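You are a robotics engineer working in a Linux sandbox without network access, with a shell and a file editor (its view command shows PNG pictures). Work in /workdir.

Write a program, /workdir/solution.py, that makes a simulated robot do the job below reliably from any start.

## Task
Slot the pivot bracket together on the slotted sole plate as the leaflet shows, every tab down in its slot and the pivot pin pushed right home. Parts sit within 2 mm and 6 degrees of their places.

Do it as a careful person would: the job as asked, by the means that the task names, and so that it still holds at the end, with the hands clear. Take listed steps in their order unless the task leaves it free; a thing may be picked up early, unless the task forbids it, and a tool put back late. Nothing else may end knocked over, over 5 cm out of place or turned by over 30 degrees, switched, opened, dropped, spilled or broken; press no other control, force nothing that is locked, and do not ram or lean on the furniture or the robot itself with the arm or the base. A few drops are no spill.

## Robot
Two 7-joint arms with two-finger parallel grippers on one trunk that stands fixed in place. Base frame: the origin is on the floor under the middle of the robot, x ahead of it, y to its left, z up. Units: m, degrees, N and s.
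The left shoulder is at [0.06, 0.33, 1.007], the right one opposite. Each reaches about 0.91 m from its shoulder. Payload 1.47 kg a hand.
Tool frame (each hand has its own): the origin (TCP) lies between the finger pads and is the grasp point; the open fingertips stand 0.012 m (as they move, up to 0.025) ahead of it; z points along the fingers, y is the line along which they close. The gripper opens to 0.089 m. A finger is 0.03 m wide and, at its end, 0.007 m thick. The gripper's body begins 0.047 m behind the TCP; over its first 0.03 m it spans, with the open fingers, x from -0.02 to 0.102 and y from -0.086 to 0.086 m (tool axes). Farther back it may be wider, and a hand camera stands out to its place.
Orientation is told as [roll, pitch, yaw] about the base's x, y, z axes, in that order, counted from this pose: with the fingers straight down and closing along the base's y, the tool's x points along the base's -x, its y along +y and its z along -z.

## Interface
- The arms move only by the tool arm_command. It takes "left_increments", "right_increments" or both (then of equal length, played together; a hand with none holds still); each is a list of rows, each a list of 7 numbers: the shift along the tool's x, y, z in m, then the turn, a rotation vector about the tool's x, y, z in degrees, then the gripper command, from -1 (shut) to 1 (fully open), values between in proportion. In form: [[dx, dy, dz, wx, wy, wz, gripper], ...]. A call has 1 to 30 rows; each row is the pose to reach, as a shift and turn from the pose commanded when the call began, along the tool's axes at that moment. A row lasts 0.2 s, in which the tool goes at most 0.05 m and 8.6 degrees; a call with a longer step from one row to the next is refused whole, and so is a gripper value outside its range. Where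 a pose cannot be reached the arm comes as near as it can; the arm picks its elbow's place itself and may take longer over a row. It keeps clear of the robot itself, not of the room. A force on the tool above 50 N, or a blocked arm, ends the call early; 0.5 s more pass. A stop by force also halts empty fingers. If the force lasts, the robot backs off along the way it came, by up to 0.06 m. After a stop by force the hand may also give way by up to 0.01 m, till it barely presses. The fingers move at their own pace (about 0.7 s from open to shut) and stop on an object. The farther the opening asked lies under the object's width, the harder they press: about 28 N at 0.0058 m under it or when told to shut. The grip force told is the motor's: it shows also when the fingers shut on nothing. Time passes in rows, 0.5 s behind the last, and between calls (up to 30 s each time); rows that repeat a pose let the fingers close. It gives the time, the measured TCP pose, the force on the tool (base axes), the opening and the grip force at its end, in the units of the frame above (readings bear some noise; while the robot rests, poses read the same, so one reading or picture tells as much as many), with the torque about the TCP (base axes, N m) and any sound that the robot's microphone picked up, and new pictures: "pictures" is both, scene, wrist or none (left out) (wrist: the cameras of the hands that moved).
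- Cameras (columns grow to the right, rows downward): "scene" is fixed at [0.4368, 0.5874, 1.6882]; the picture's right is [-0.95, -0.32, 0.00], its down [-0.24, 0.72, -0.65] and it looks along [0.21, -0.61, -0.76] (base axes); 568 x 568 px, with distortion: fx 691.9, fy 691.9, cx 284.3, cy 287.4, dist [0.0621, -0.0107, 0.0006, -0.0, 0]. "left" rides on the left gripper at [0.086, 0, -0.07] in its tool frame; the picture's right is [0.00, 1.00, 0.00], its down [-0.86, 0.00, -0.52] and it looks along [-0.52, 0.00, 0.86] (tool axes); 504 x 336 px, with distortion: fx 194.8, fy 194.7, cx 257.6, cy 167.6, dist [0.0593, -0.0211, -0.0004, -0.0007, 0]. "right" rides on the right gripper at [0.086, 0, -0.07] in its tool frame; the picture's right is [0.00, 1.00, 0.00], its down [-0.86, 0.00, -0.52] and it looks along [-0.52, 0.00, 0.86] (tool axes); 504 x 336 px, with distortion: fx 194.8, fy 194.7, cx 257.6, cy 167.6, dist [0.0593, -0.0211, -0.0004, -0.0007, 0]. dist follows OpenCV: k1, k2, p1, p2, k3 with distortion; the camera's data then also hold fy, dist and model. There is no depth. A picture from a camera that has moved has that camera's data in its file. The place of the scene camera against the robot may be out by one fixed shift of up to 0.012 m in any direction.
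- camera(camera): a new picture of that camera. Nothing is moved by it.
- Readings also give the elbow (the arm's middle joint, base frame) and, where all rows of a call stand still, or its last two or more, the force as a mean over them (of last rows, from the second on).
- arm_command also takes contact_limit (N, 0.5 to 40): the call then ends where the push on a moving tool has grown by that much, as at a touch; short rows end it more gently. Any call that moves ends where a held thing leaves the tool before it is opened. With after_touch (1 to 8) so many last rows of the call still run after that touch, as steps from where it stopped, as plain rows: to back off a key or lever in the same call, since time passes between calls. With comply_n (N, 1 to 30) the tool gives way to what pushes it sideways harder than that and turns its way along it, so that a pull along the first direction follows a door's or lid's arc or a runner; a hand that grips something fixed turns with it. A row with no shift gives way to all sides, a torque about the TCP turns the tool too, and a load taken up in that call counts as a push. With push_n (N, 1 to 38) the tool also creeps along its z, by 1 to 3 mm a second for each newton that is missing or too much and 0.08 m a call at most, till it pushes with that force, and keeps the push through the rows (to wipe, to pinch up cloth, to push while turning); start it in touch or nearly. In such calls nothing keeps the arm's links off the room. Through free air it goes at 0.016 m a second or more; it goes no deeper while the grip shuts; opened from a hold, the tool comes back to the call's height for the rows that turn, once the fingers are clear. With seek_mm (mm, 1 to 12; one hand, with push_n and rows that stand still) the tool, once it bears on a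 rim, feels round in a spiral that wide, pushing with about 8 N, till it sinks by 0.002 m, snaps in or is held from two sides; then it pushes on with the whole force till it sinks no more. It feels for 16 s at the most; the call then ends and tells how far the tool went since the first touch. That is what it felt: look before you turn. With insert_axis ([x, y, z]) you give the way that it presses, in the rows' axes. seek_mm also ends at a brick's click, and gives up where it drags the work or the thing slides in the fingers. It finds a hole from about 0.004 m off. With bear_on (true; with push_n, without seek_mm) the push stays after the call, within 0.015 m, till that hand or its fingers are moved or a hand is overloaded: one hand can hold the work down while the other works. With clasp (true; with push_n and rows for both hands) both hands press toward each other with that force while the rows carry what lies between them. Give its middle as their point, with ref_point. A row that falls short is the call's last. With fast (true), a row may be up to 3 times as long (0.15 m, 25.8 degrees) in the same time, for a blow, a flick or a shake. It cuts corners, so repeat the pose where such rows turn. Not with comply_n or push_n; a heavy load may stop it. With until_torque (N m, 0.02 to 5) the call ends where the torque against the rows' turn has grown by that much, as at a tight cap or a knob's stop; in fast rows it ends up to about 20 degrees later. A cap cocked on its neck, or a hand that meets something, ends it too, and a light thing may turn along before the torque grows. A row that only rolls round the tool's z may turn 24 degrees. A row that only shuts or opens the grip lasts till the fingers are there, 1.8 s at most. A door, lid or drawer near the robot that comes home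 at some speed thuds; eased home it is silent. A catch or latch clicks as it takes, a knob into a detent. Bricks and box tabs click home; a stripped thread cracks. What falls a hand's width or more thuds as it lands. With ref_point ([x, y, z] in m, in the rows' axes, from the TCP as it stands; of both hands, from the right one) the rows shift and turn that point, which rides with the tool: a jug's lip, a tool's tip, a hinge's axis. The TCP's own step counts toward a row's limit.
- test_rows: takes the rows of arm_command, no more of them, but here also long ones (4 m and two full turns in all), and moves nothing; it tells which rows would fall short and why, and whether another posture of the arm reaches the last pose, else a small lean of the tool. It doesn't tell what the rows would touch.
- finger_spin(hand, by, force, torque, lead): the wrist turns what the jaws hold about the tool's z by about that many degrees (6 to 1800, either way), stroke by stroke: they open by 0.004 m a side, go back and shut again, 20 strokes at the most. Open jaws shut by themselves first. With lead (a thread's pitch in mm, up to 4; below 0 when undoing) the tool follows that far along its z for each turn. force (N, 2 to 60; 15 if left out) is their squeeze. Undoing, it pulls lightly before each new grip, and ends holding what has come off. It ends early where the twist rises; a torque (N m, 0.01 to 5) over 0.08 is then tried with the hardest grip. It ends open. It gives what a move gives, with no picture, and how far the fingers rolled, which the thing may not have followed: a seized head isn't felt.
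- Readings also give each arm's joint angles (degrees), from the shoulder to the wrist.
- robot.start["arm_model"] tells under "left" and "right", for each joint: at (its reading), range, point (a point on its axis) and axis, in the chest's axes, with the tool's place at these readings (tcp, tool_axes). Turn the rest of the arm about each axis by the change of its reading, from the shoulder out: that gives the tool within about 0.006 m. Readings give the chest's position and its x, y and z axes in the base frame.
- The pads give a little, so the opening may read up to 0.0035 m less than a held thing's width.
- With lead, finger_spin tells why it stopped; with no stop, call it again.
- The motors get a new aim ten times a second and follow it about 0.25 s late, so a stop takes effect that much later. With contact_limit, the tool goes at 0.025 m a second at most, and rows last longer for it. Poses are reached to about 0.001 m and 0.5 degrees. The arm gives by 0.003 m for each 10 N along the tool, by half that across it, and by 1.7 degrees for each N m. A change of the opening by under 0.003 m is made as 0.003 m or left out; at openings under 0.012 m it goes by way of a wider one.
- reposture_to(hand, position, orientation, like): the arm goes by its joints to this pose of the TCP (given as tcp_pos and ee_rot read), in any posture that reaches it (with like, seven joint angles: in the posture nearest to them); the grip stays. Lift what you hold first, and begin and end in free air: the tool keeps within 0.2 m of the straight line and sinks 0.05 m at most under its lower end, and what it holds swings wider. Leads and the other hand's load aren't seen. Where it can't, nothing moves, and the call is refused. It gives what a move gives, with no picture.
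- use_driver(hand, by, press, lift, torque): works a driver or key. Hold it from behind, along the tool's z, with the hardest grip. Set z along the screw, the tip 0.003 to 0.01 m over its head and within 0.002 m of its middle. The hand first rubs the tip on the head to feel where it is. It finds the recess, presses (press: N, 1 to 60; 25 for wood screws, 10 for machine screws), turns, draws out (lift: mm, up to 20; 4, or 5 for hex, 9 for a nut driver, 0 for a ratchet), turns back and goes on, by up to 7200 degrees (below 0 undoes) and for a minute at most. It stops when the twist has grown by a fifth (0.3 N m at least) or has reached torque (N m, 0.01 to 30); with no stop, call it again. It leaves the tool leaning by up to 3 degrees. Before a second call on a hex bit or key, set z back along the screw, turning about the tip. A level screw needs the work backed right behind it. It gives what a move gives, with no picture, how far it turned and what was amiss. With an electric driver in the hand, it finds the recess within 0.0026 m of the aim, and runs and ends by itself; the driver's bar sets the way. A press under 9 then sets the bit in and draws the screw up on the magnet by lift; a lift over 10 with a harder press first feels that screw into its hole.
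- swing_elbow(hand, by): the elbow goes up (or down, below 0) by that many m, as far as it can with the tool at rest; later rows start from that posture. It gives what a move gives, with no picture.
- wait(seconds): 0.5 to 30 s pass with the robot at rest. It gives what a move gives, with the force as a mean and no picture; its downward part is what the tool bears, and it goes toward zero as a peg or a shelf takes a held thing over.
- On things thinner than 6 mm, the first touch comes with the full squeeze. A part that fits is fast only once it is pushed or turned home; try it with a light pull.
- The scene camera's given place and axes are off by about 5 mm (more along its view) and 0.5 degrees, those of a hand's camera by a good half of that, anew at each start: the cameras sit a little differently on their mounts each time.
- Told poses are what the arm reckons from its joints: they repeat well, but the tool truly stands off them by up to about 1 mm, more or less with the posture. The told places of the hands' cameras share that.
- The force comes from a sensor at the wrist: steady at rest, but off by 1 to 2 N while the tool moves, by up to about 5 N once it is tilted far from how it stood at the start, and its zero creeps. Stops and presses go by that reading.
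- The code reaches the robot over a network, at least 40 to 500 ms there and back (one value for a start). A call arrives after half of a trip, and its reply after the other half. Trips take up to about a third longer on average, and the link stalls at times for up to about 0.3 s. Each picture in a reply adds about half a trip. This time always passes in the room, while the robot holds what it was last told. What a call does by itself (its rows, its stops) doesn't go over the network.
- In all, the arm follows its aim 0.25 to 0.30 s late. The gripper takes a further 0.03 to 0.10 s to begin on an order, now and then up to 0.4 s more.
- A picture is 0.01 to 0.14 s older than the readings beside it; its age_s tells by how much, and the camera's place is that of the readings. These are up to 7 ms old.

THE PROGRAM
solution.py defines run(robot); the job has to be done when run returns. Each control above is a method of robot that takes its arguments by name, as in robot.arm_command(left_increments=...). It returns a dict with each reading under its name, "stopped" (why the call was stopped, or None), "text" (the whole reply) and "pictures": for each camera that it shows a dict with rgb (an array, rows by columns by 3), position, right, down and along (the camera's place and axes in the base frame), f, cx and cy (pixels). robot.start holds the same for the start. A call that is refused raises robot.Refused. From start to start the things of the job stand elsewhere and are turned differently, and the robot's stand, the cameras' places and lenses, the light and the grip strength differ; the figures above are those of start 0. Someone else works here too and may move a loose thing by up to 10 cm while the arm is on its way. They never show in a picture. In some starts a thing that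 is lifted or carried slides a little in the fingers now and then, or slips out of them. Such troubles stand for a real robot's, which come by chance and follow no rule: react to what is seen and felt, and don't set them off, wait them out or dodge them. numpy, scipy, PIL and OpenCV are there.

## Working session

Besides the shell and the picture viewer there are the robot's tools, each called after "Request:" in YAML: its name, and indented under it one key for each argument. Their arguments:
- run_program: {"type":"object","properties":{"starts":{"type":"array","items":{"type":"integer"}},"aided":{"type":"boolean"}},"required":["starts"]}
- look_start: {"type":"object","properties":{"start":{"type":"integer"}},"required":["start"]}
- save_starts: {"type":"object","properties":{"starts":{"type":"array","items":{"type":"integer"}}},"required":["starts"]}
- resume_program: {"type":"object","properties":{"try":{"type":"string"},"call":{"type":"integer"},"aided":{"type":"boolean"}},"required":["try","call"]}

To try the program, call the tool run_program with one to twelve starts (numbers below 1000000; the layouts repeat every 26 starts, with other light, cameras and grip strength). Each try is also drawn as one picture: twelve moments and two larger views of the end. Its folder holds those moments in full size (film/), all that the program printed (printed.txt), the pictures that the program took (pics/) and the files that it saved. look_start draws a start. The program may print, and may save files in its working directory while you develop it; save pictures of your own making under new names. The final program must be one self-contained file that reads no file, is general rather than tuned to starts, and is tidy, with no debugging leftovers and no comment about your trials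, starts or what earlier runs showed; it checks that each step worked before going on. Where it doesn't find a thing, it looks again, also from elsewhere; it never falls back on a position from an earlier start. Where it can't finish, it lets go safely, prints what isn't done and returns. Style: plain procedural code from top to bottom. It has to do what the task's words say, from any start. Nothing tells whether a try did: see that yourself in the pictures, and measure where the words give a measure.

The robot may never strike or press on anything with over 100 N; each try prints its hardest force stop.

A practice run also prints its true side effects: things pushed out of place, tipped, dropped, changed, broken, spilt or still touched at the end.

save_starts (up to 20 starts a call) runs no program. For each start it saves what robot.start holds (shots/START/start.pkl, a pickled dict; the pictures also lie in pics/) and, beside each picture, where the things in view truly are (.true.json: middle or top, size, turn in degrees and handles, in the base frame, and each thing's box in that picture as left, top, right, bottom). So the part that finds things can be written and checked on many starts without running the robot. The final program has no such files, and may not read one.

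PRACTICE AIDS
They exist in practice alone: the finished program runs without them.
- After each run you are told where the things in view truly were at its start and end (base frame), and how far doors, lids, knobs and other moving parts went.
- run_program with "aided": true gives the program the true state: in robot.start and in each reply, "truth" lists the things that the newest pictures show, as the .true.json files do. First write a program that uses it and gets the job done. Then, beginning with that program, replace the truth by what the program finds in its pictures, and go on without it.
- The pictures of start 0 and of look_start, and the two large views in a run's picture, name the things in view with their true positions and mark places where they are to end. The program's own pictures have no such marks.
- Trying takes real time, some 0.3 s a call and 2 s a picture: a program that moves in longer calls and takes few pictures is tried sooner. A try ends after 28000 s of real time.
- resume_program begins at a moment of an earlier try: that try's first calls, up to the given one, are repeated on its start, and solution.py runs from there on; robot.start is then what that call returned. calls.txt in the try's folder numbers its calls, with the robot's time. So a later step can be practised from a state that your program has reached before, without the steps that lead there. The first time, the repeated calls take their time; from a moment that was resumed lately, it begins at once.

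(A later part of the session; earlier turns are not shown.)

```bash
cd /workdir; cat src/a_geom.py src/d_move.py
```

```text
"""Slots the pivot bracket together on its sole plate.

Order of the leaflet: sole plate, four bosses, two long ribs, two cross ribs,
deck, two cheeks, pivot pin. The parts are found by fitting their outlines to
the pictures of the hand cameras, and are felt into their slots.
Lengths are in m unless a name or comment says mm; poses are 4 x 4 matrices.
"""
import heapq
import itertools

import cv2
import numpy as np
from scipy.ndimage import distance_transform_edt
from scipy.optimize import least_squares, linear_sum_assignment
from scipy.spatial import ConvexHull, cKDTree
from scipy.spatial.transform import Rotation

MM = 0.001
DEG = np.pi / 180
X, Y, Z = np.eye(3)


# ---------------------------------------------------------------- poses

def unit(v):
    v = np.asarray(v, float)
    return v / np.maximum(np.linalg.norm(v, axis=-1, keepdims=True), 1e-12)


def frame(axes, origin=(0, 0, 0)):
    pose = np.eye(4)
    pose[:3, :3], pose[:3, 3] = axes, origin
    return pose


def shift(*offset):
    return frame(np.eye(3), np.ravel(offset))


def turn(axis, degrees):
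    return frame(cv2.Rodrigues(unit(axis) * degrees * DEG)[0])


def twist(six):
    """The pose for a shift (first three) and a rotation vector (last three)."""
    return frame(cv2.Rodrigues(np.array(six[3:], float))[0], six[:3])


def untwist(pose):
    return np.r_[pose[:3, 3], Rotation.from_matrix(pose[:3, :3]).as_rotvec()]


def inverse(pose):
    return frame(pose[:3, :3].T, -pose[:3, :3].T @ pose[:3, 3])


def carry(pose, points):
    return np.asarray(points, float) @ pose[:3, :3].T + pose[:3, 3]


def apart(a, b):
    """Distance (m) and angle (degrees) between two poses."""
    six = untwist(inverse(a) @ b)
    return np.linalg.norm(six[:3]), np.linalg.norm(six[3:]) / DEG


def heading(pose):
    return np.arctan2(pose[1, 0], pose[0, 0]) / DEG


def tilt_of(pose):
    return np.arccos(np.clip(pose[2, 2], -1, 1)) / DEG


def flat_pose(x, y, z, yaw):
    return shift(x, y, z) @ turn(Z, yaw)


def levelled(pose, height):
    return flat_pose(*pose[:2, 3], height, heading(pose))


def between(a, b, share):
    six = untwist(inverse(a) @ b)
    return a @ twist(six * share)


def raised(pose, height):
    return shift(0, 0, height) @ pose


# ---------------------------------------------------------------- the robot

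HANDS = ("left", "right")
HOMES = {"left": (0.44, 0.36), "right": (0.44, -0.3)}
DOWN = frame(np.diag([1.0, -1, -1]))
FULL_OPENING = 0.089
LONGEST_REACH = 0.642
# How far a part may hang down in the fingers once it has slid; so much room is kept between it and the work.
SLIDES = {"boss": 0.012, "long rib": 0.025, "cross rib": 0.02, "deck": 0.018, "cheek": 0.02, "pin": 0.014}
PLAIN_POSTURE = (0, -18, 0, 131, 0, 67, 0)
MOUNT = frame(np.array([Y, -unit([0.8556, 0, 0.5176]), unit([-0.5176, 0, 0.8556])]).T, (0.086, 0, -0.07))
state = {}


def begin(robot):
    state.clear()
    state.update(robot=robot, reading=robot.start, things=[], held={}, grip={}, arm={},
                 bench=0.74, side_fence=-0.43, far_fence=0.82, plate_near=False, work_in_doubt=False,
                 mount={hand: MOUNT for hand in HANDS}, opening={hand: FULL_OPENING for hand in HANDS})
    for hand in HANDS:
        model = robot.start["arm_model"][hand]
        joints = np.array(model["point"]) + robot.start["chest position"]
        to_tcp = np.array(model["tcp"]) - model["point"][4]
        length = to_tcp @ unit(model["axis"][6])
        forearm = joints[4] - joints[3]
        state["arm"][hand] = dict(shoulder=joints[0], upper=np.linalg.norm(joints[3] - joints[0]), fore=np.linalg.norm(forearm),
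                                  kink=np.arccos(abs(unit(forearm) @ unit(model["axis"][4]))),
                                  wrist_offset=np.sqrt(to_tcp @ to_tcp - length ** 2), tool_length=abs(length))


def tool_pose(hand):
    told = Rotation.from_euler("xyz", state["reading"][hand + "_ee_rot"], degrees=True).as_matrix()
    return frame(told @ np.diag([-1.0, 1, -1]), state["reading"][hand + "_tcp_pos"])


def finger_gap(hand):
    return state["reading"][hand + "_gripper_width"]


def held_pose(hand):
    return tool_pose(hand) @ state["held"][hand][1]


def has_lost_hold(hand):
    return finger_gap(hand) < state["grip"][hand] - 0.003


def to_wrist(hand, pose):
    """The line from the shoulder to the wrist that this tool pose needs."""
    arm, ahead = state["arm"][hand], pose[:3, 2]
    way = pose[:3, 3] - arm["tool_length"] * ahead - arm["shoulder"]
    return way - arm["wrist_offset"] * unit(way - (way @ ahead) * ahead)


def stretch(hand, pose):
    return np.linalg.norm(to_wrist(hand, pose))


def wrist_and_elbow(hand, pose):
    """With the elbow up: how far the wrist is from straight, where it would flip over (degrees), and the elbow's place."""
    arm, way = state["arm"][hand], to_wrist(hand, pose)
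    distance, along = np.linalg.norm(way), unit(way)
    up = unit(Z - along[2] * along)
    dip = np.arccos(min(1, (distance ** 2 + arm["fore"] ** 2 - arm["upper"] ** 2) / (2 * distance * arm["fore"])))
    down = np.arcsin(-pose[:3, 2] @ (np.cos(dip + arm["kink"]) * up + np.sin(dip + arm["kink"]) * along))
    aside = np.arcsin(np.linalg.det([pose[:3, 2], along, up]))
    return (down + 0.4 * abs(aside)) / DEG, arm["shoulder"] + way - arm["fore"] * (np.cos(dip) * along - np.sin(dip) * up)


def arm_at(hand, angles):
    """The tool's pose, the places of the joints and their axes at these joint angles."""
    model, link = state["robot"].start["arm_model"][hand], shift(state["robot"].start["chest position"])
    places, axes = [], []
    for angle, zero, point, axis in zip(angles, model["at"], np.array(model["point"]), model["axis"]):
        places.append(carry(link, point))
        axes.append(link[:3, :3] @ axis)
        link = link @ shift(point) @ turn(axis, angle - zero) @ shift(-point)
    return link @ frame(np.transpose(model["tool_axes"]), model["tcp"]), np.array(places), np.array(axes)


def postures(hand, angles, poses, elbow_up=False):
    """Joint angles and elbow places along these tool poses, when the joints move as little as they can."""
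    track, elbows = [], []
    for pose in poses:
        for share in (0.5, 1, 1):
            tool, places, axes = arm_at(hand, angles)
            rows = [np.cross(axes, tool[:3, 3] - places).T, axes.T]
            errors = [pose[:3, 3] - tool[:3, 3], untwist(pose @ inverse(tool))[3:]]
            if elbow_up:
                rows.append(0.3 * np.cross(axes, places[3] - places).T * (np.arange(7) < 3))
                errors.append(0.3 * (wrist_and_elbow(hand, pose)[1] - places[3]))
            rows = np.vstack(rows)
            angles = angles + share * np.linalg.solve(rows.T @ rows + 1e-4 * np.eye(7), rows.T @ np.concatenate(errors)) / DEG
        track.append(angles)
        elbows.append(places[3])
    return np.array(track), np.array(elbows)


def bearing(hand, point):
    way = np.asarray(point) - state["arm"][hand]["shoulder"]
    return np.arctan2(way[1], way[0]) / DEG


def lean_and_spin(hand, pose):
    """The tool's lean from straight down (rotation vector) and its roll from camera-outward (degrees)."""
    axis = np.cross(-Z, pose[:3, 2])
    lean = unit(axis) * np.arccos(np.clip(-pose[2, 2], -1, 1))
    yaw = heading(twist(np.r_[0, 0, 0, -lean]) @ pose)
    return lean, (yaw - bearing(hand, pose[:3, 3]) + 180) % 360 - 180


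def tool_at(hand, point, spin=0, lean=(0, 0, 0)):
    return twist(np.r_[point, lean]) @ turn(Z, bearing(hand, point) + spin) @ DOWN


def outward(hand, point, out, aside=0):
    """The lean that points the fingers away from the shoulder and to its left, by so many degrees."""
    return carry(turn(Z, bearing(hand, point)), [aside * DEG, -out * DEG, 0])


def arm_cost(hand, tools):
    """How awkward these tool poses are for the arm; infinite where it cannot take one of them safely."""
    spare = LONGEST_REACH - max(stretch(hand, tool) for tool in tools)
    spin = abs(lean_and_spin(hand, tools[0])[1]) if spare > 0 else np.inf
    if spin > 165:
        return np.inf
    bends, elbows = zip(*(wrist_and_elbow(hand, tool) for tool in tools))
    wrist = state["arm"][hand]["shoulder"] + to_wrist(hand, tools[0])
    crowded = min(np.linalg.norm(point[:2] - HOMES[other_hand(hand)]) for point in (wrist, tools[0][:3, 3])) < 0.25
    cramped = stretch(hand, tools[0]) < 0.3 or min(elbow[1] for elbow in elbows) < state["side_fence"] + 0.085
    if crowded or cramped or min(bends) < 14:
        return np.inf
    return (spin / 130) ** 4 + (spin / 200) ** 2 + 2 * max(0, 1 - spare / 0.04) ** 2 + max(0, 2 - min(bends) / 15) ** 2


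def within_reach(hand, pose):
    """The pose, leant outward about the TCP as far as the arm needs to get there."""
    for out in range(50):
        leant = twist(np.r_[pose[:3, 3], outward(hand, pose[:3, 3], out)]) @ frame(pose[:3, :3])
        if stretch(hand, leant) <= LONGEST_REACH:
            break
    return leant


def send(paths, aim=None, **options):
    """One call: takes each hand through its poses. Returns why it stopped early, or None.

    aim: the pose that was last commanded, where a touch has kept the tool from reaching it.
    """
    for hand, poses in paths.items():
        origin = inverse(tool_pose(hand) if aim is None else aim)
        grip = float(np.clip(2 * state["opening"][hand] / FULL_OPENING - 1, -1, 1))
        options[hand + "_increments"] = [[*(untwist(origin @ pose) / [1, 1, 1, DEG, DEG, DEG]).tolist(), grip]
                                         for pose in poses]
    state["reading"] = state["robot"].arm_command(**options)
    state["work_in_doubt"] |= "thud" in str(state["reading"].get("heard"))
    if any(has_lost_hold(hand) for hand in state["held"]):
        raise RuntimeError("a part slipped out of the fingers")
    return state["reading"]["stopped"]


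def rows_through(hand, corners, step=0.035):
    """Poses that lead from the tool's place through the corners in straight lines, one for each row."""
    poses, last = [], tool_pose(hand)
    for corner in corners:
        distance, angle = apart(last, corner)
        count = int(max(distance / step, angle / 7)) + 1
        poses += [between(last, corner, (k + 1) / count) for k in range(count)]
        last = corner
    return poses


def follow(hand, corners, step=0.035, **options):
    """Goes through the poses in straight lines. Returns why it stopped early, or None."""
    poses = rows_through(hand, corners, step)
    elbows = postures(hand, state["reading"][hand + "_joint angles"], poses)[1]
    if elbows[:, 1].min() < min(state["side_fence"] + 0.068, state["reading"][hand + "_elbow"][1] - 0.005):
        return "the elbow would meet the wall"
    for first in range(0, len(poses), 30):
        distance, angle = apart(tool_pose(hand), poses[first])
        stopped = "fell behind" if distance > 0.049 or angle > 8.5 else send({hand: poses[first:first + 30]}, **options)
        if stopped:
            return stopped
    return None


def set_fingers(openings):
    state["opening"].update(openings)
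    return send({hand: [tool_pose(hand)] * 2 for hand in openings})


def look(hand):
    """A picture of the hand's camera, placed by the tool's pose and the camera's mount."""
    view = make_view(state["robot"].camera(camera=hand)["pictures"][hand])
    tool = tool_pose(hand)
    view.update(hand=hand, tool=tool, pose=tool @ state["mount"][hand])
    mask_lumps(view, tool, gripper_lumps(finger_gap(hand))[:7])
    return view


# ---------------------------------------------------------------- keeping clear

def hand_points(width):
    """Points all over the hand's surface, in the tool frame."""
    key = "hand %d" % round(width / MM)
    if key not in state:
        points = []
        for lump in gripper_lumps(width):
            for a, b, c in lump[ConvexHull(lump).simplices]:
                count = int(max(np.linalg.norm([b - a, c - a, c - b], axis=1)) / 0.004) + 1
                u, v = np.array([(i, j) for i in range(count + 1) for j in range(count + 1 - i)]).T / count
                points.append(a + u[:, None] * (b - a) + v[:, None] * (c - a))
        points = np.vstack(points)
        spacing = np.where(points[:, 2:] > -0.02, 0.003, np.where(points[:, 2:] > -0.13, 0.006, 0.02))
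        state[key] = points[np.unique(np.c_[np.round(points / spacing), spacing], axis=0, return_index=True)[1]]
    return state[key]


def others_than(*left_out):
    """(shape, pose) of the things that are known to stand on the bench."""
    return [(SHAPES[thing["name"]], thing["pose"]) for thing in state["things"]
            if thing["known"] and not any(thing is other for other in left_out)]


def distances(points, things, far):
    """How far each point is from the nearest of the things, up to `far`."""
    least = np.full(len(points), far)
    low = np.flatnonzero(points[:, 2] < max([pose[2, 3] for _, pose in things], default=0) + 0.06 + far)
    for shape, pose in things:
        near = low[np.abs(points[low, :2] - pose[:2, 3]).max(1) < 0.135 + far]
        for body in shape if len(near) else ():
            local = carry(inverse(pose @ body["place"]), points[near]) / MM
            boxed = np.clip(local, body["low"], body["high"])
            cells = np.round((boxed[:, :2] - body["corner"]) / CELL).astype(int)
            beside = body["distance"][cells[:, 1], cells[:, 0]]
            least[near] = np.minimum(least[near], np.hypot(np.linalg.norm(local - boxed, axis=1), beside) * MM)
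    return least


def clearance(points, things, far=0.03):
    """The least distance from the points to the things and the bench, up to `far`."""
    return min(points[:, 2].min() - state["bench"], distances(points, things, far).min())


def fence_room(points):
    """Room to the wall beside the kit and to the leaflet, which leans back behind the farthest thing."""
    ahead = state["far_fence"] + 0.55 * (points[:, 2] - state["bench"]) - points[:, 0]
    return min(ahead.min(), points[:, 1].min() - state["side_fence"])


def way_up(tool):
    """The steepest direction in the plane of the pads: the way the hand comes to a part and leaves it."""
    return unit(Z - tool[2, 1] * tool[:3, 1])


def backed_off(tool, distance):
    return shift(distance * way_up(tool)) @ tool


def moving_points(hand):
    points = hand_points(max(finger_gap(hand), state["opening"][hand]))
    if hand in state["held"]:
        part, in_hand = state["held"][hand]
        points = np.vstack([points, carry(in_hand, outline(part["name"]))])
    return points


def swing(hand, start, goal, height):
    """Poses from above the start to above the goal, no lower than the height, never past the wrist's stop."""
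    (lean_a, spin_a), (lean_b, spin_b) = lean_and_spin(hand, start), lean_and_spin(hand, goal)
    a, b = (np.r_[pose[:2, 3], max(pose[2, 3], height)] for pose in (start, goal))
    degrees = np.hypot(abs(spin_b - spin_a) + abs(bearing(hand, a) - bearing(hand, b)), np.linalg.norm(lean_b - lean_a) / DEG)
    count = int(max(np.linalg.norm(b - a) / 0.03, degrees / 6.5)) + 1
    return [within_reach(hand, tool_at(hand, a + (b - a) * share, spin_a + (spin_b - spin_a) * share,
                                       lean_a + (lean_b - lean_a) * share)) for share in np.linspace(0, 1, count + 1)]


def move(hand, corners, step=0.035):
    stopped = follow(hand, corners, step)
    distance, angle = apart(tool_pose(hand), corners[-1])
    if stopped or distance > 0.012 or angle > 5:
        raise RuntimeError("a move was cut short (%s)" % (stopped or "out of reach").split(";")[0])


def home_pose(hand):
    return tool_at(hand, (*HOMES[hand], state["bench"] + 0.25))


def well_above(hand, pose):
    return within_reach(hand, raised(pose, max(0, state["bench"] + 0.21 - pose[2, 3])))


def go_by_joints(hand, pose):
    """Rises clear of everything and takes the arm to a high pose by its joints, with the elbow up."""
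    if tool_pose(hand)[2, 3] < state["bench"] + 0.2:
        move(hand, [well_above(hand, tool_pose(hand))])
    like = postures(hand, PLAIN_POSTURE, [home_pose(hand)] * 2 + swing(hand, home_pose(hand), pose, 0), elbow_up=True)[0][-1]
    angles = Rotation.from_matrix(pose[:3, :3] @ np.diag([-1.0, 1, -1])).as_euler("xyz", degrees=True)
    state["reading"] = state["robot"].reposture_to(hand=hand, position=pose[:3, 3].tolist(), orientation=angles.tolist(),
                                                   like=like.tolist())


def park(*hands):
    for hand in hands:
        if apart(tool_pose(hand), home_pose(hand))[0] > 0.02:
            try:
                go_by_joints(hand, home_pose(hand))
            except state["robot"].Refused:
                move(hand, swing(hand, tool_pose(hand), home_pose(hand), 0))


def keeps_posture(hand, poses):
    """Whether the arm would pass these poses with its elbow up, clear of the wall and of its joints' stops."""
    track, elbows = postures(hand, state["reading"][hand + "_joint angles"], poses)
    low, high = np.transpose(state["robot"].start["arm_model"][hand]["range"])
    strays = np.linalg.norm(elbows - [wrist_and_elbow(hand, pose)[1] for pose in poses], axis=1)
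    return strays.max() < 0.08 and elbows[:, 1].min() > state["side_fence"] + 0.085 and np.all((track > low) & (track < high))


def travel(hand, goal):
    """Takes the empty hand up, across at the lowest height that clears everything, and down to the goal."""
    start, things, points = tool_pose(hand), others_than(), moving_points(hand)
    for height in min(start[2, 3], goal[2, 3]) + np.arange(0, 0.25, 0.015):
        across = swing(hand, start, goal, height)
        if all(clearance(carry(pose, points), things) > 0.014 for pose in across):
            break
    if not keeps_posture(hand, rows_through(hand, across + [goal])):
        go_by_joints(hand, well_above(hand, goal))
        print("   by joints", hand, state["reading"]["t"], np.round(state["reading"][hand + "_joint angles"]), np.round(state["reading"][hand + "_elbow"] - wrist_and_elbow(hand, tool_pose(hand))[1], 3), six(tool_pose(hand), well_above(hand, goal)), state["reading"]["stopped"])  # DBG
        across = []
    move(hand, across + [goal])
    if apart(tool_pose(hand), goal)[0] > 0.002:
        move(hand, [goal])


def level_legs(first, last, yaw, share, aside):
    """Poses of a part at height zero, along two straight legs that meet so far along and aside of the direct way."""
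    tip = untwist(turn(Z, -yaw) @ frame(last[:3, :3] @ first[:3, :3].T))
    a, b = first[:3, 3] * [1, 1, 0], last[:3, 3] * [1, 1, 0]
    via = a + share * (b - a) + aside * unit(np.cross(Z, b - a))
    legs = []
    for begin, end, since, until in ((a, via, 0, share), (via, b, share, 1)):
        degrees = (until - since) * np.hypot(yaw, np.linalg.norm(tip) / DEG)
        count = int(max(np.linalg.norm(end - begin) / 0.008, degrees / 3)) + 2
        legs.append([shift(point) @ turn(Z, yaw * done) @ twist(tip * done) @ frame(first[:3, :3])
                     for point, done in zip(np.linspace(begin, end, count), np.linspace(since, until, count))])
    return legs


def clears_if_slid(points, slide, things):
    lowered = np.c_[points[:, :2], np.maximum(points[:, 2] - slide, state["bench"] + 0.002)]
    return distances(lowered, things, 0.004).min() > 0.002


def carrying_legs(hand, start, goal):
    """Two level stretches of tool poses that take the held part from over the start to over the goal.

    The way is kept low, short, off the bosses and back from the bench's edge, in case the part is lost on it.
    """
    part, in_hand = state["held"][hand]
    things, points, body = others_than(), moving_points(hand), outline(part["name"])
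    work = others_than(*(thing for thing in state["things"] if thing["seat"] is None and thing["name"] not in ("sole", "boss")))
    bosses = np.array([pose[:2, 3] for shape, pose in work if shape is SHAPES["boss"]] + [(0, 0)])
    margin, shyness = (0.004, 4) if part["name"] == "boss" else (0.006, 0.5)
    first, last = start @ in_hand, goal @ in_hand
    yaw = np.diff([bearing(hand, tool[:3, 3]) + lean_and_spin(hand, tool)[1] for tool in (start, goal)])[0]
    lowest, queue = min(first[2, 3], last[2, 3]), []
    for share, aside in itertools.product((0.15, 0.4, 0.6, 0.85), (0, 0.025, -0.025, 0.05, -0.05, 0.08, -0.08, 0.12, -0.12)):
        legs, risks = level_legs(first, last, yaw, share, aside), []
        for leg in legs:
            gaps = np.array([np.linalg.norm(carry(pose, body[::5])[:, None, :2] - bosses, axis=2).min() for pose in leg])
            brink = np.maximum(0, 0.64 - np.array([pose[0, 3] for pose in leg])) / 0.05
            risks.append(0.015 + apart(leg[0], leg[-1])[0] * np.mean(1 + shyness * (gaps < 0.024) + brink))
        queue.append((0.025 * sum(risks), len(queue), legs, risks, np.zeros(2), 0))
    heapq.heapify(queue)
    while queue:
        cost, index, legs, risks, rises, cleared = heapq.heappop(queue)
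        tools = [[raised(pose, lowest + rise) @ inverse(in_hand) for pose in leg] for leg, rise in zip(legs, rises)]
        while cleared < 2 and all(stretch(hand, tool) < LONGEST_REACH + 0.003
                                  and clears_if_slid(carry(tool @ in_hand, body), SLIDES[part["name"]], work)
                                  and clears_if_slid(carry(tool @ in_hand, body), SLIDES["boss"], things)
                                  and clearance(carry(tool, points), things, 0.012) > margin
                                  for offset in (0, 2, 1, 3) for tool in tools[cleared][::1 - 2 * cleared][offset::4]):
            cleared += 1
        if cleared == 2:
            return tools
        rises[cleared] += 0.006
        if rises[cleared] < abs(last[2, 3] - first[2, 3]) + 0.12:
            heapq.heappush(queue, (cost + 0.006 * risks[cleared], index, legs, risks, rises, cleared))
    return [swing(hand, start, goal, max(start[2, 3], goal[2, 3]) + 0.08)]


def carry_to(hand, goal, lift):
    """Lifts the held part by so much and brings the tool to the goal."""
    corners = [within_reach(hand, raised(tool_pose(hand), lift))]
    legs = carrying_legs(hand, corners[0], goal)
    print("   carry heights", [round((l[0][2, 3] - corners[0][2, 3]) / MM) for l in legs], "goal %.0f" % ((goal - corners[0])[2, 3] / MM), "via", np.round(legs[0][-1][:2, 3], 3))  # DBG
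    for leg in legs:
        move(hand, corners + leg[:1], step=0.01)
        move(hand, leg[2:-1:2] + leg[-1:], step=0.018)
        corners = []
    if apart(tool_pose(hand), goal)[0] > 0.002:
        move(hand, [goal], step=0.012)


def other_hand(hand):
    return HANDS[hand == "left"]
```

```bash
cd /workdir; cat src/f_plan.py src/g_handle.py
```

```text
# ---------------------------------------------------------------- choosing a hold

PLAY = 0.012    # by which the fingers stand wider than the part that they come to or leave
# How far each part is lifted out of its rack, and how far short of its seat it is brought before it is felt in.
LIFTS = {"boss": 0.016, "long rib": 0.026, "cross rib": 0.026, "deck": 0.018, "cheek": 0.038, "pin": 0.026}
STANDOFFS = {"boss": 0.018, "long rib": 0.02, "cross rib": 0.055, "deck": 0.02, "cheek": 0.065, "pin": 0.074}


def make_hold(tips, width, cost, tilt=0, along=0):
    """A hold from the pose of the fingertips in the part's frame; the tool leans by the tilt in the plane of its pads."""
    return dict(tool=tips @ turn(Y, tilt) @ shift(along * MM, 0, -finger_tip(width * MM)), width=width * MM, cost=cost)


def usual_holds(name):
    most = {"boss": 50, "long rib": 30, "cross rib": 10, "deck": 15, "cheek": 35, "pin": 15}[name]
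    for tilt in range(0, most + 1, 5):
        sin, tan = np.sin(tilt * DEG), np.tan(tilt * DEG)
        x, z, along, width = {"boss": (0, 2.5 + (15 - tilt / 5) * sin, tilt / 5, 24),
                              "long rib": (12 * tan, 14 + 15 * sin, 0, 5),
                              "cross rib": (10 * tan, 19 + 15 * sin, 0, 5),
                              "deck": (0, -12 - 5 * sin, 0, 60),
                              "cheek": (14 * tan, 14 + 15 * sin, 0, 5),
                              "pin": (18.5, -14, 0, 24)}[name]
        yield make_hold(at_mm(x, 0, z, 180 * (name == "pin")) @ DOWN, width, (tilt / 25) ** 2, tilt, along)


def spare_holds(name):
    """Holds for a part that lies astray: off its middle, less deep, or by the edges of one that lies flat."""
    face_on = turn(X, 90)
    for tilt in (0, 15, -15, 30, -30):
        corner, cost = -15 * np.sign(tilt), (tilt / 20) ** 2
        if name in ("long rib", "cross rib"):
            for x in (0, 42, -42) if abs(tilt) < 30 else ():
                yield make_hold(at_mm(x, 0, 14 + 15 * abs(np.sin(tilt * DEG))) @ DOWN, 5, cost + 0.5 + abs(x) / 40, tilt)
        if name == "deck":
            for x, z in itertools.product((0, 30, -30), (-4, 0.8)):
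                yield make_hold(at_mm(x, 0, z) @ DOWN, 60, cost + 1 + abs(x) / 20 + z / 5, tilt, -corner)
        if name == "pin":
            for yaw in (180, 0):
                yield make_hold(at_mm(18.5, 0, -9 + 15 * abs(np.sin(tilt * DEG)), yaw) @ DOWN, 24, cost + 1.5 - yaw / 180, tilt)
        edges = {"long rib": [(0, 20, 0, 40), (39, 20, 0, 50), (-39, 20, 0, 50)], "cross rib": [(0, 20, 0, 40)],
                 "cheek": [(0, 12, 90, 52), (0, -18, 90, 30)]}.get(name, ())
        for (x, z, yaw, width), flip, depth in itertools.product(edges, (0, 180), (7, 1.7)):
            tips = at_mm(x, depth, z) @ face_on @ turn(Z, yaw + flip) @ DOWN
            yield make_hold(tips, width, cost + 1 + abs(x) / 20 + (z < 0) / 2 - depth / 7, tilt, -corner)


def cramped_holds():
    """Holds for a boss that stands far off or close to other things, in fine steps."""
    for tilt, along, z, yaw in itertools.product((-20, -10, *np.arange(0, 20, 2.5), *range(20, 61, 10)), (0, 9, -9), (3, 7), (0, 5, 10)):
        rise = (15 - along * np.sign(tilt)) * abs(np.sin(tilt * DEG))
        if along * tilt >= 0:
            yield make_hold(at_mm(0, 0, z + rise, yaw) @ DOWN, 24, (tilt / 40) ** 2 + abs(along) / 12 + z / 10, tilt, along)


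def holds(part):
    return [*usual_holds(part["name"]), *(spare_holds(part["name"]) if part["astray"] else ())]


def before_seat(name, goal, distance):
    """The part's pose so far short of its goal: the pin goes in along its axis, all else from above."""
    return goal @ shift(distance * (X if name == "pin" else Z))


def room_cost(tool, opening, things):
    """How tight it is for the hand to come to this pose; infinite where it would touch something."""
    points = carry(tool, hand_points(opening))
    room = fence_room(points)
    for back in (0, 0.015, 0.03, 0.05):
        room = min(room, clearance(points + back * way_up(tool), things, 0.008))
        if room < 0.0012:
            return np.inf
    return 2 * max(0, 1 - room / 0.006) ** 2


def cheapest(hand, poses, hold, way_out, things, since=None):
    """Of these poses of a part, the one in which the hand holds it most easily: (cost, pose).

    since: the tool pose from which the hand comes, without its wrist flipping over.
    """
    tools = [pose @ hold["tool"] for pose in poses]
    costs = [arm_cost(hand, [tool, way_out(pose) @ hold["tool"]]) if tilt_of(tool) > 118 else np.inf
             for pose, tool in zip(poses, tools)]
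    best = (np.inf, 0)
    for k in np.argsort(costs):
        if costs[k] < best[0] and (since is None or tilt_of(since) > 160
                                   or all(wrist_and_elbow(hand, tool)[0] > 6 for tool in swing(hand, since, tools[k], 0))):
            best = min(best, (costs[k] + room_cost(tools[k], hold["width"] + PLAY, things), k))
    return best[0], poses[best[1]]


def best_pick(hand, part, hold, poses=None, since=None):
    return cheapest(hand, poses or twins(part["name"], part["pose"]), hold,
                    lambda pose: raised(pose, LIFTS[part["name"]]), others_than(part), since)


def best_goal(hand, part, hold, goals, since=None):
    name = part["name"]
    return cheapest(hand, [twin for goal in goals for twin in twins(name, goal)], hold,
                    lambda pose: before_seat(name, pose, STANDOFFS[name]), others_than(part), since)


def ways_to(part, goals, choices=None):
    """For each goal, the easiest way to bring the part there with one hand, or None."""
    best = [None] * len(goals)
    for hold, hand in itertools.product(sorted(choices or holds(part), key=lambda hold: hold["cost"]), HANDS):
        bounds = np.array([way["cost"] if way else np.inf for way in best])
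        if (hold["cost"] < bounds).any():
            cost, pose = best_pick(hand, part, hold)
            cost += hold["cost"]
            for n in np.flatnonzero(cost < bounds):
                last, goal = best_goal(hand, part, hold, [goals[n]], pose @ hold["tool"])
                if cost + last < bounds[n]:
                    best[n] = dict(cost=cost + last, part=part, hand=hand, hold=hold, pose=pose, goal=goal)
    return [way and dict(way, cost=way["cost"] + 3 * apart(way["pose"], way["goal"])[0]) for way in best]


def easiest(ways):
    return min(filter(None, ways), key=lambda way: way["cost"], default=None)


def shared_ways(parts, goals):
    """Ways (or None) that share the goals out, so that no part is left with too hard a one."""
    ways = [ways_to(part, goals) for part in parts]
    costs = np.reshape([[way["cost"] ** 2 if way else 1e4 for way in row] for row in ways], (len(parts), len(goals)))
    return [ways[row][col] for row, col in zip(*linear_sum_assignment(costs))]


def hands_apart(give, take):
    """Whether one hand can come to its hold on a part, and the other then leave its own, without touching."""
    giver, taker = (carry(hold["tool"], hand_points(hold["width"] + PLAY)) for hold in (give, take))
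    ways = [-take["tool"][:3, 2], give["tool"][:3, 2]]
    tree = cKDTree(giver)
    return all(tree.query(taker[::2] + back * way, distance_upper_bound=0.008)[0].min() > 0.008
               for way in ways for back in (0, 0.015, 0.03, 0.05))


def meeting_poses(giver, part, give, take):
    """(cost, pose of the part) for the places at which the hands can meet over the bench, leaning toward each other."""
    a, b = give["tool"][:3, 2], take["tool"][:3, 2]
    across, down = unit(a - b) * (1 if giver == "right" else -1), unit(a + b)
    attitude = frame(np.array([Y, -Z, -X]).T @ np.array([across, down, np.cross(across, down)]))
    for yaw, out, height in itertools.product((0, 25, -25), (0, 20), (0.08, 0.11, 0.14, 0.17)):
        pose = (shift(0.62, sole_pose()[1, 3], state["bench"] + height) @ turn(Z, yaw) @ turn(Y, -out)
                @ attitude @ shift(-MIDDLES[part["name"]]))
        yield 5 * height + sum(arm_cost(hand, [pose @ hold["tool"], pose @ hold["tool"] @ shift(0, 0, -0.08)])
                               for hand, hold in ((giver, give), (other_hand(giver), take))), pose


def is_open(name, goal):
    """Whether no loose part lies where one of this kind is to go."""
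    strays = [(SHAPES[part["name"]], part["pose"]) for part in state["things"]
              if part["astray"] and part["known"] and part["seat"] is None and part["name"] != name]
    return all(distances(carry(before_seat(name, goal, back), outline(name)), strays, 0.004).min() > 0.003
               for back in np.arange(0, STANDOFFS[name] + 0.02, 0.01))


def relay_way(part, goals):
    """The easiest way to lift a part with one hand and to hand it to the other, which seats it; or None."""
    name, things, best = part["name"], others_than(part), None
    picks = {hand: [(hold, *best_pick(hand, part, hold)) for hold in holds(part)] for hand in HANDS}
    puts = {hand: [(hold, *best_goal(hand, part, hold, goals)) for hold in holds(part)] for hand in HANDS}
    pairs = [(give["cost"] + first + take["cost"] + last, hand, give, pose, take, goal) for hand in HANDS
             for give, first, pose in picks[hand] for take, last, goal in puts[other_hand(hand)] if first + last < np.inf]
    for cost, hand, give, pose, take, goal in sorted(pairs, key=lambda pair: pair[0]):
        for twin in twins(name, np.eye(4)) if not best or cost + 0.4 < best["cost"] else ():
            turned = dict(take, tool=twin @ take["tool"])
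            if give["tool"][:3, 2] @ turned["tool"][:3, 2] > 0.6 or not hands_apart(give, turned):
                continue
            for more, meeting in sorted(meeting_poses(hand, part, give, turned), key=lambda entry: entry[0]):
                if cost + more < (best["cost"] if best else np.inf) and all(
                        clearance(carry(meeting @ hold["tool"], hand_points(hold["width"] + PLAY)), things) > 0.025
                        for hold in (give, turned)):
                    best = dict(cost=cost + more, part=part, hand=hand, hold=give, pose=pose, meeting=meeting,
                                second=turned, goal=goal @ twin)
    return best


def free_spots(part, allowed=lambda spot: True, count=4):
    """The nearest spots on the bench with room to set the part down and to take it again."""
    others, room = others_than(part), 0.021 + np.linalg.norm(outline(part["name"]) - MIDDLES[part["name"]], axis=1).max()
    spots = [np.array([x, y, state["bench"]]) for x in np.arange(0.55, 0.76, 0.02)
             for y in sole_pose()[1, 3] + np.arange(-0.26, 0.27, 0.02)]
    spots.sort(key=lambda spot: np.linalg.norm(spot - part["pose"][:3, 3]) + 0.5 * spot[0])
    return list(itertools.islice((spot for spot in spots if allowed(spot) and spot[1] > state["side_fence"] + 0.12
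                                  and distances(spot + np.outer([0.005, 0.02], Z), others, room).min() >= room), count))


def fetching_way(boss, allowed=lambda spot: True):
    """The easiest way to bring an upright boss to a free spot on the bench, or None."""
    goals = [resting_boss(spot, 0, 0) for spot in free_spots(boss, allowed)]
    return easiest(ways_to(boss, goals)) or easiest(ways_to(boss, goals, list(cramped_holds())))


def tipping_way(boss, new_tilt, spots, yaws=range(0, 360, 15)):
    """The easiest way to take a fallen boss and to set it on one of the spots with a new tilt, or None."""
    tilt, best = tilt_of(boss["pose"]), None
    poses = twins("boss", boss["pose"]) if tilt > 179 else [boss["pose"]]
    goals = [resting_boss(spot, yaw, new_tilt) for spot in spots for yaw in yaws]
    heights = np.array([carry(resting_boss(np.zeros(3), 0, either), MIDDLES["boss"])[2] for either in (tilt, new_tilt)])
    for lean, flip, hand in itertools.product(sorted(range(-55, 56, 5), key=abs), (0, 180), HANDS):
        leans = np.array([lean, lean - tilt + new_tilt])
        depth = min(0.007, *((heights - 0.0018 - 0.015 * np.abs(np.sin(leans * DEG))) / np.cos(leans * DEG)))
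        cost = np.square(leans / 40).sum()
        if not goals or np.abs(leans).max() > 55 or depth < -0.003 or best and cost > best["cost"]:
            continue
        hold = make_hold(shift(MIDDLES["boss"]) @ turn(Y, lean - tilt) @ turn(Z, flip) @ DOWN @ shift(0, 0, depth), 24, cost)
        first, pose = best_pick(hand, boss, hold, poses)
        if first < np.inf:
            last, goal = best_pick(hand, boss, hold, goals, pose @ hold["tool"])
            if cost + first + last < (best["cost"] if best else np.inf):
                best = dict(cost=cost + first + last, part=boss, hand=hand, hold=hold, pose=pose, goal=goal)
    return best


def standing_way(boss):
    """The next step in standing a fallen boss up, or None. It may first have to be laid with its top toward the robot."""
    pose, spots = boss["pose"], free_spots(boss, count=30)
    standing = tipping_way(boss, 0, spots[:4]) or tipping_way(boss, 0, spots[4::4])
    lying = 112 if tilt_of(pose) > 135 else 90    # one that is upside down is tipped until it topples by itself
    laying = standing or tipping_way(boss, lying, spots[:4]) or tipping_way(boss, lying, spots[4::4])
    if standing or not laying or abs(tilt_of(pose) - 90) > 20:
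        return laying
    for spot, yaw in itertools.product(spots, (180, 150, 210, 120, 240)):
        boss["pose"] = resting_boss(spot, yaw, 90)
        onward = tipping_way(boss, 0, spots[:4])
        boss["pose"] = pose
        laying = onward and onward["cost"] < 7 and tipping_way(boss, 90, [spot], [yaw])
        if laying:
            return laying
    return None


# ---------------------------------------------------------------- picking up and putting in

UNITS = np.array([MM, MM, MM, DEG, DEG, DEG])
STIFFNESS = np.array([4, 4, 4, 0.8, 0.8, 0.8])    # of the arm, in N per mm and N m per degree
BEARABLE = np.array([3, 3, 3, 0.3, 0.3, 0.3])     # N and N m that do not yet shift the sole plate
# The quick and the slow sweep that find a part's slots: which of its six freedoms, and by how many mm or degrees.
SWEEPS = {"boss": ((0, 1.3), (1, 1.3)), "long rib": ((1, 1), (5, 0.6)), "cross rib": ((1, 1), (5, 0.7)),
          "deck": ((1, 1), (5, 0.6)), "cheek": ((3, 1.3), (5, 1.2)), "pin": ((0, 1.5), (1, 1.5))}


def grip(hand, part, pose, hold):
    """Brings the fingers round a part that has this pose and shuts them; the pads centre and square it."""
    grasp = pose @ hold["tool"]
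    set_fingers({hand: hold["width"] + PLAY})
    move(hand, [backed_off(grasp, 0.035)])
    if follow(hand, [grasp], contact_limit=6) and apart(tool_pose(hand), grasp)[0] > 0.002:
        raise RuntimeError("the fingers met something on their way to the " + part["name"])
    set_fingers({hand: 0})
    if abs(finger_gap(hand) - hold["width"]) > 0.002:
        raise RuntimeError("the fingers missed the " + part["name"])
    off = untwist(inverse(tool_pose(hand)) @ grasp) * [1, 0, 1, 0, 1, 0]
    state["held"][hand], state["grip"][hand] = (part, twist(off) @ inverse(hold["tool"])), finger_gap(hand)


def take(way):
    """Goes over the part, makes sure that it is still there, and grips it."""
    part, hand, hold, pose = way["part"], way["hand"], way["hold"], way["pose"]
    name, things = part["name"], others_than()
    print("   == " + name, hand, np.round(pose[:3, 3], 3), "lean", round(180 - tilt_of(pose @ hold["tool"])), "w", hold["width"], "cost %.1f" % way["cost"], "to", np.round(way["goal"][:3, 3], 3))  # DBG
    park(*HANDS)
    for height in np.arange(0.05, 0.15, 0.01):
        over = within_reach(hand, backed_off(pose @ hold["tool"], height))
        if clearance(carry(over, hand_points(FULL_OPENING)), things) > 0.008:
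            break
    state["opening"][hand] = FULL_OPENING
    travel(hand, over)
    level = flat_pose(*pose[:3, 3], heading(pose))
    starts = [shift(0.003 * aside) @ level for aside in ([0 * X, X, -X, Y, -Y] if name == "boss" else [0 * X])]
    found = best_fit(moved(SHAPES[name], inverse(level) @ pose), starts, [look(hand)], (3, 3, 0.7, 0, 0, 2),
                     others_than(part), (4, 2.5, 1.5, 1.2))
    print("   part fit", name, round(found["match"], 2), found["count"], six(level, found["pose"]))  # DBG
    lose(part)
    if found["match"] < (0.35 if part["astray"] else 0.48):
        raise RuntimeError("the %s is not where it was" % name)
    part["pose"] = levelled(found["pose"], level[2, 3]) @ inverse(level) @ pose
    grip(hand, part, part["pose"], hold)


def let_go(hand):
    state["held"].pop(hand, None)
    set_fingers({hand: min(finger_gap(hand) + PLAY, FULL_OPENING)})
    move(hand, [within_reach(hand, backed_off(tool_pose(hand), 0.045))], step=0.015)


def wrench_on(hand):
    return np.array([state["reading"][hand + "_force"], state["reading"][hand + "_torque"]])


def feel_in(hand, goal, way_out, tare, patience, drops_home=False):
    """Works the held part to its goal in short steps, led by the force; whether it got there.

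    Poses are kept as offsets from the goal, in mm and degrees, with z along the way out. While the
    part sinks it gives way to what touches it; where it bears on a rim it is swept to and fro.
    A part that drops home by itself is there as soon as it has entered.
    """
    part, in_hand = state["held"][hand]
    out = way_out @ goal[:3, :3]
    lean = twist(np.r_[0, 0, 0, unit(np.cross(Z, out)) * np.arccos(np.clip(out[2], -1, 1))])
    goal, in_hand = goal @ lean, in_hand @ lean
    quick, slow = np.zeros((2, 6))
    (first, quick[first]), (second, slow[second]) = SWEEPS[part["name"]]
    unswept = (quick == 0) & (slow == 0) & (np.arange(6) < 2)
    aim = untwist(inverse(goal) @ tool_pose(hand) @ in_hand) / UNITS
    middle, level, stuck = np.zeros(6), np.inf, 0
    while True:
        now = untwist(inverse(goal) @ tool_pose(hand) @ in_hand) / UNITS
        force, torque = (wrench_on(hand) - tare) @ goal[:3, :3]
        push = np.r_[force, torque + np.cross(carry(inverse(goal), tool_pose(hand)[:3, 3]) - now[:3] * MM, force)]
        level, stuck = (now[2], 0) if now[2] < level - 0.4 else (level, stuck + 1)
        print("      feel", stuck, np.round(now, 1), np.round(push[:3], 1), np.round(push[3:], 2))  # DBG
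        deep = now[2] < 2.3
        if deep and drops_home:
            return True
        home = deep and stuck > 0 and push[2] > 4
        over = home or stuck > patience + 4 * deep or now[2] < -6
        wanted, limit = middle, BEARABLE.copy()
        if over:
            limit[:] = 0
        elif stuck > 2 and not deep:
            size, phase = min(0.7 + stuck / 50, 1.8), 2 * np.pi * (stuck - 2)
            wanted = middle + size * (quick * np.sin(phase / 13) + slow * np.sin(phase / 47))
        elif np.linalg.norm(force) > 1.3:
            limit[:2] = 0
            middle[unswept] = now[unswept]
        error = (wanted - now) * (np.abs(wanted - now) > [0.25, 0.25, 0, 0, 0, 0])
        new = aim + np.clip(0.7 * error, (push - limit) / STIFFNESS, (push + limit) / STIFFNESS)
        press = 0.5 if over else 5.5 if deep or stuck % 13 == 2 else 3.2
        new[2] = aim[2] + (push[2] - press) / 2.5 if stuck or over else now[2] - np.clip(now[2] + 0.5, 1.2, 3)
        stopped = send({hand: [goal @ twist(new * UNITS) @ inverse(in_hand)]}, goal @ twist(aim * UNITS) @ inverse(in_hand))
        if stopped:
            raise RuntimeError("the %s could not be put in (%s)" % (part["name"], stopped.split(";")[0]))
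        if over:
            return home
        aim = new


def set_down(hand, goal, lift):
    """Carries the held part to a place on the bench or in its rack and leaves it there."""
    part, in_hand = state["held"][hand]
    carry_to(hand, raised(goal, LIFTS[part["name"]]) @ inverse(in_hand), lift)
    feel_in(hand, goal, Z, wrench_on(hand), 20)
    part.update(pose=goal, known=part["name"] != "boss" or tilt_of(goal) < 1)
    let_go(hand)


def watch(watcher):
    """A picture by one hand's camera of what the other one holds."""
    view, hand = look(watcher), other_hand(watcher)
    mask_lumps(view, tool_pose(hand), gripper_lumps(finger_gap(hand)))
    return view


def side_views(hand):
    """A picture of the held part's face by the other hand's camera, if that hand has room."""
    watcher, pose = other_hand(hand), held_pose(hand)
    face = pose[:3, 0 if state["held"][hand][0]["name"] == "boss" else 1]
    busy = cKDTree(carry(tool_pose(hand), moving_points(hand)))
    things, points = others_than(), hand_points(FULL_OPENING)
    options = []
    for distance, out, swing_by in itertools.product((0.24, 0.3), (70, 60, 50), (0, 20, -20, 40, -40)):
        tool = shift(pose[:3, 3]) @ turn(Z, swing_by) @ shift(-pose[:3, 3]) @ gaze(watcher, pose[:3, 3], distance, 0, out)
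        placed = carry(tool, points)
        if (arm_cost(watcher, [tool]) < np.inf and clearance(placed, things) > 0.02
                and fence_room(placed) > 0.06 and busy.query(placed[::3])[0].min() > 0.06):
            sight = unit(pose[:3, 3] - (tool @ MOUNT)[:3, 3])
            options.append((min(abs(sight @ face), 0.55) - distance - abs(swing_by) / 400, tool))
    state["opening"][watcher] = FULL_OPENING
    for _, tool in sorted(options, key=lambda option: -option[0]):
        try:
            travel(watcher, tool)
        except state["robot"].Refused:
            continue
        view = watch(watcher)
        park(watcher)
        view["pose"] = sole_pose() @ inverse(fit_work([view])) @ view["pose"]
        return [view]
    return []


def measure_hold(hand, views):
    """Finds out from the hand's own picture and these views how the part sits in the fingers, as it may have slid."""
    part, pads = state["held"][hand][0], tool_pose(hand) @ shift(0, 0, 0.015)
    at_pads = inverse(pads) @ held_pose(hand)
    starts = [backed_off(pads, -down) @ turn(Y, tilt) for down in (0, 0.005, 0.01) for tilt in (0, 6, -6)]
    found = best_fit(moved(SHAPES[part["name"]], at_pads), starts, views + [look(hand)], (6, 0.5, 6, 0.2, 6, 0.3), others_than())
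    print("  hold", part["name"], len(views), round(found["match"], 2), found["count"], six(held_pose(hand), found["pose"] @ at_pads))  # DBG
    if found["match"] > 0.4:
        state["held"][hand] = (part, inverse(tool_pose(hand)) @ found["pose"] @ at_pads)


def hand_over(way):
    """Holds the part up for the other hand, which takes it."""
    giver, taker, part = way["hand"], other_hand(way["hand"]), way["part"]
    carry_to(giver, way["meeting"] @ inverse(state["held"][giver][1]), LIFTS[part["name"]])
    state["opening"][taker] = FULL_OPENING
    travel(taker, held_pose(giver) @ way["second"]["tool"] @ shift(0, 0, -0.08))
    measure_hold(giver, [watch(taker)])
    grip(taker, part, held_pose(giver), way["second"])
    let_go(giver)
    park(giver)


def line_up(hand, seat):
    """Looks at the held part and the plate together and sets the part just before its seat; gives the goal."""
    (part, in_hand), view = state["held"][hand], look(hand)
    name = part["name"]
    held = fit(SHAPES[name], held_pose(hand), [view], (3, 1, 3, 0.2, 3, 0.3), (6, 4, 2.5, 1.5, 1.2))
    print("   held fit", name, round(held["match"], 2), held["count"], six(held_pose(hand), held["pose"]))  # DBG
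    in_hand = shift(0, (inverse(tool_pose(hand)) @ held["pose"] - in_hand)[1, 3], 0) @ in_hand
    state["held"][hand] = (part, in_hand)
    put_sole(levelled(fit_work([view]), sole_pose()[2, 3]))
    ready = before_seat(name, sole_pose() @ seat, STANDOFFS[name])
    distance, angle = apart(held_pose(hand), ready)
    if distance > 0.0015 or angle > 0.8:
        move(hand, [ready @ inverse(in_hand)], step=0.005)
    return sole_pose() @ seat


def put_in(hand, goal):
    """Carries the held part to its seat, feels it home, lets go and checks that it sits."""
    part, in_hand = state["held"][hand]
    name, seat = part["name"], inverse(sole_pose()) @ goal
    way_out = (before_seat(name, goal, 1) - goal)[:3, 3]
    carry_to(hand, before_seat(name, goal, STANDOFFS[name]) @ inverse(in_hand), LIFTS[name])
    if state["work_in_doubt"]:
        raise RuntimeError("something was heard to fall")
    tare = wrench_on(hand)
    for attempt in range(3):
        if attempt or part["astray"] and name != "boss":
            measure_hold(hand, side_views(hand))
        goal = line_up(hand, seat)
        if feel_in(hand, goal, way_out, tare, 4, name == "boss"):
            break
        measure_hold(hand, side_views(hand))
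        off = (held_pose(hand) - goal)[:3, 3]
        in_line = np.linalg.norm(np.cross(off, way_out)) < 0.0025 and apart(held_pose(hand), goal)[1] < 3
        if (in_line or attempt) and feel_in(hand, goal, way_out, tare, 60, name == "boss"):
            break
        move(hand, [shift(way_out * (STANDOFFS[name] - (held_pose(hand) - goal)[:3, 3] @ way_out)) @ tool_pose(hand)], 0.003)
    else:
        raise RuntimeError("the %s would not go in" % name)
    print("   in", name, hand, attempt, six(goal, held_pose(hand)))  # DBG
    part.update(pose=goal, seat=seat, known=True)
    let_go(hand)
    check_seat(part, way_out, look(hand))


def carry_out(way):
    """Takes a part and brings it to its goal, which is its seat or else a spot on the bench."""
    take(way)
    hand = way["hand"]
    if "meeting" in way:
        hand_over(way)
        hand = other_hand(hand)
    if is_on_plate(way["goal"][:3, 3]):
        put_in(hand, way["goal"])
    else:
        set_down(hand, way["goal"], LIFTS[way["part"]["name"]])


def check_seat(part, way_out, view):
    """A glance at the part that was just seated and at the bosses; any doubt calls for a look from all round."""
    slack = (4, 0.5, 0.5, 0.5, 2, 2) if part["name"] == "pin" else (0.5, 0.5, 4, 2, 2, 0.5)
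    found = fit(SHAPES[part["name"]], part["pose"], [view], slack, (5, 3, 2, 1.5, 1.2), others_than(part))
    shares = [brass_share(view, boss["pose"], others_than(boss)) for boss in things_named("boss") if boss["seat"] is not None]
    print("   seat fit", part["name"], round(found["match"], 2), found["count"], six(part["pose"], found["pose"]), [s if s is None else round(s, 2) for s in shares])  # DBG
    if (found["match"] < 0.45 or (found["pose"] - part["pose"])[:3, 3] @ way_out > 0.002
            or any(share is not None and share < 0.2 for share in shares)):
        state["work_in_doubt"] = True
```

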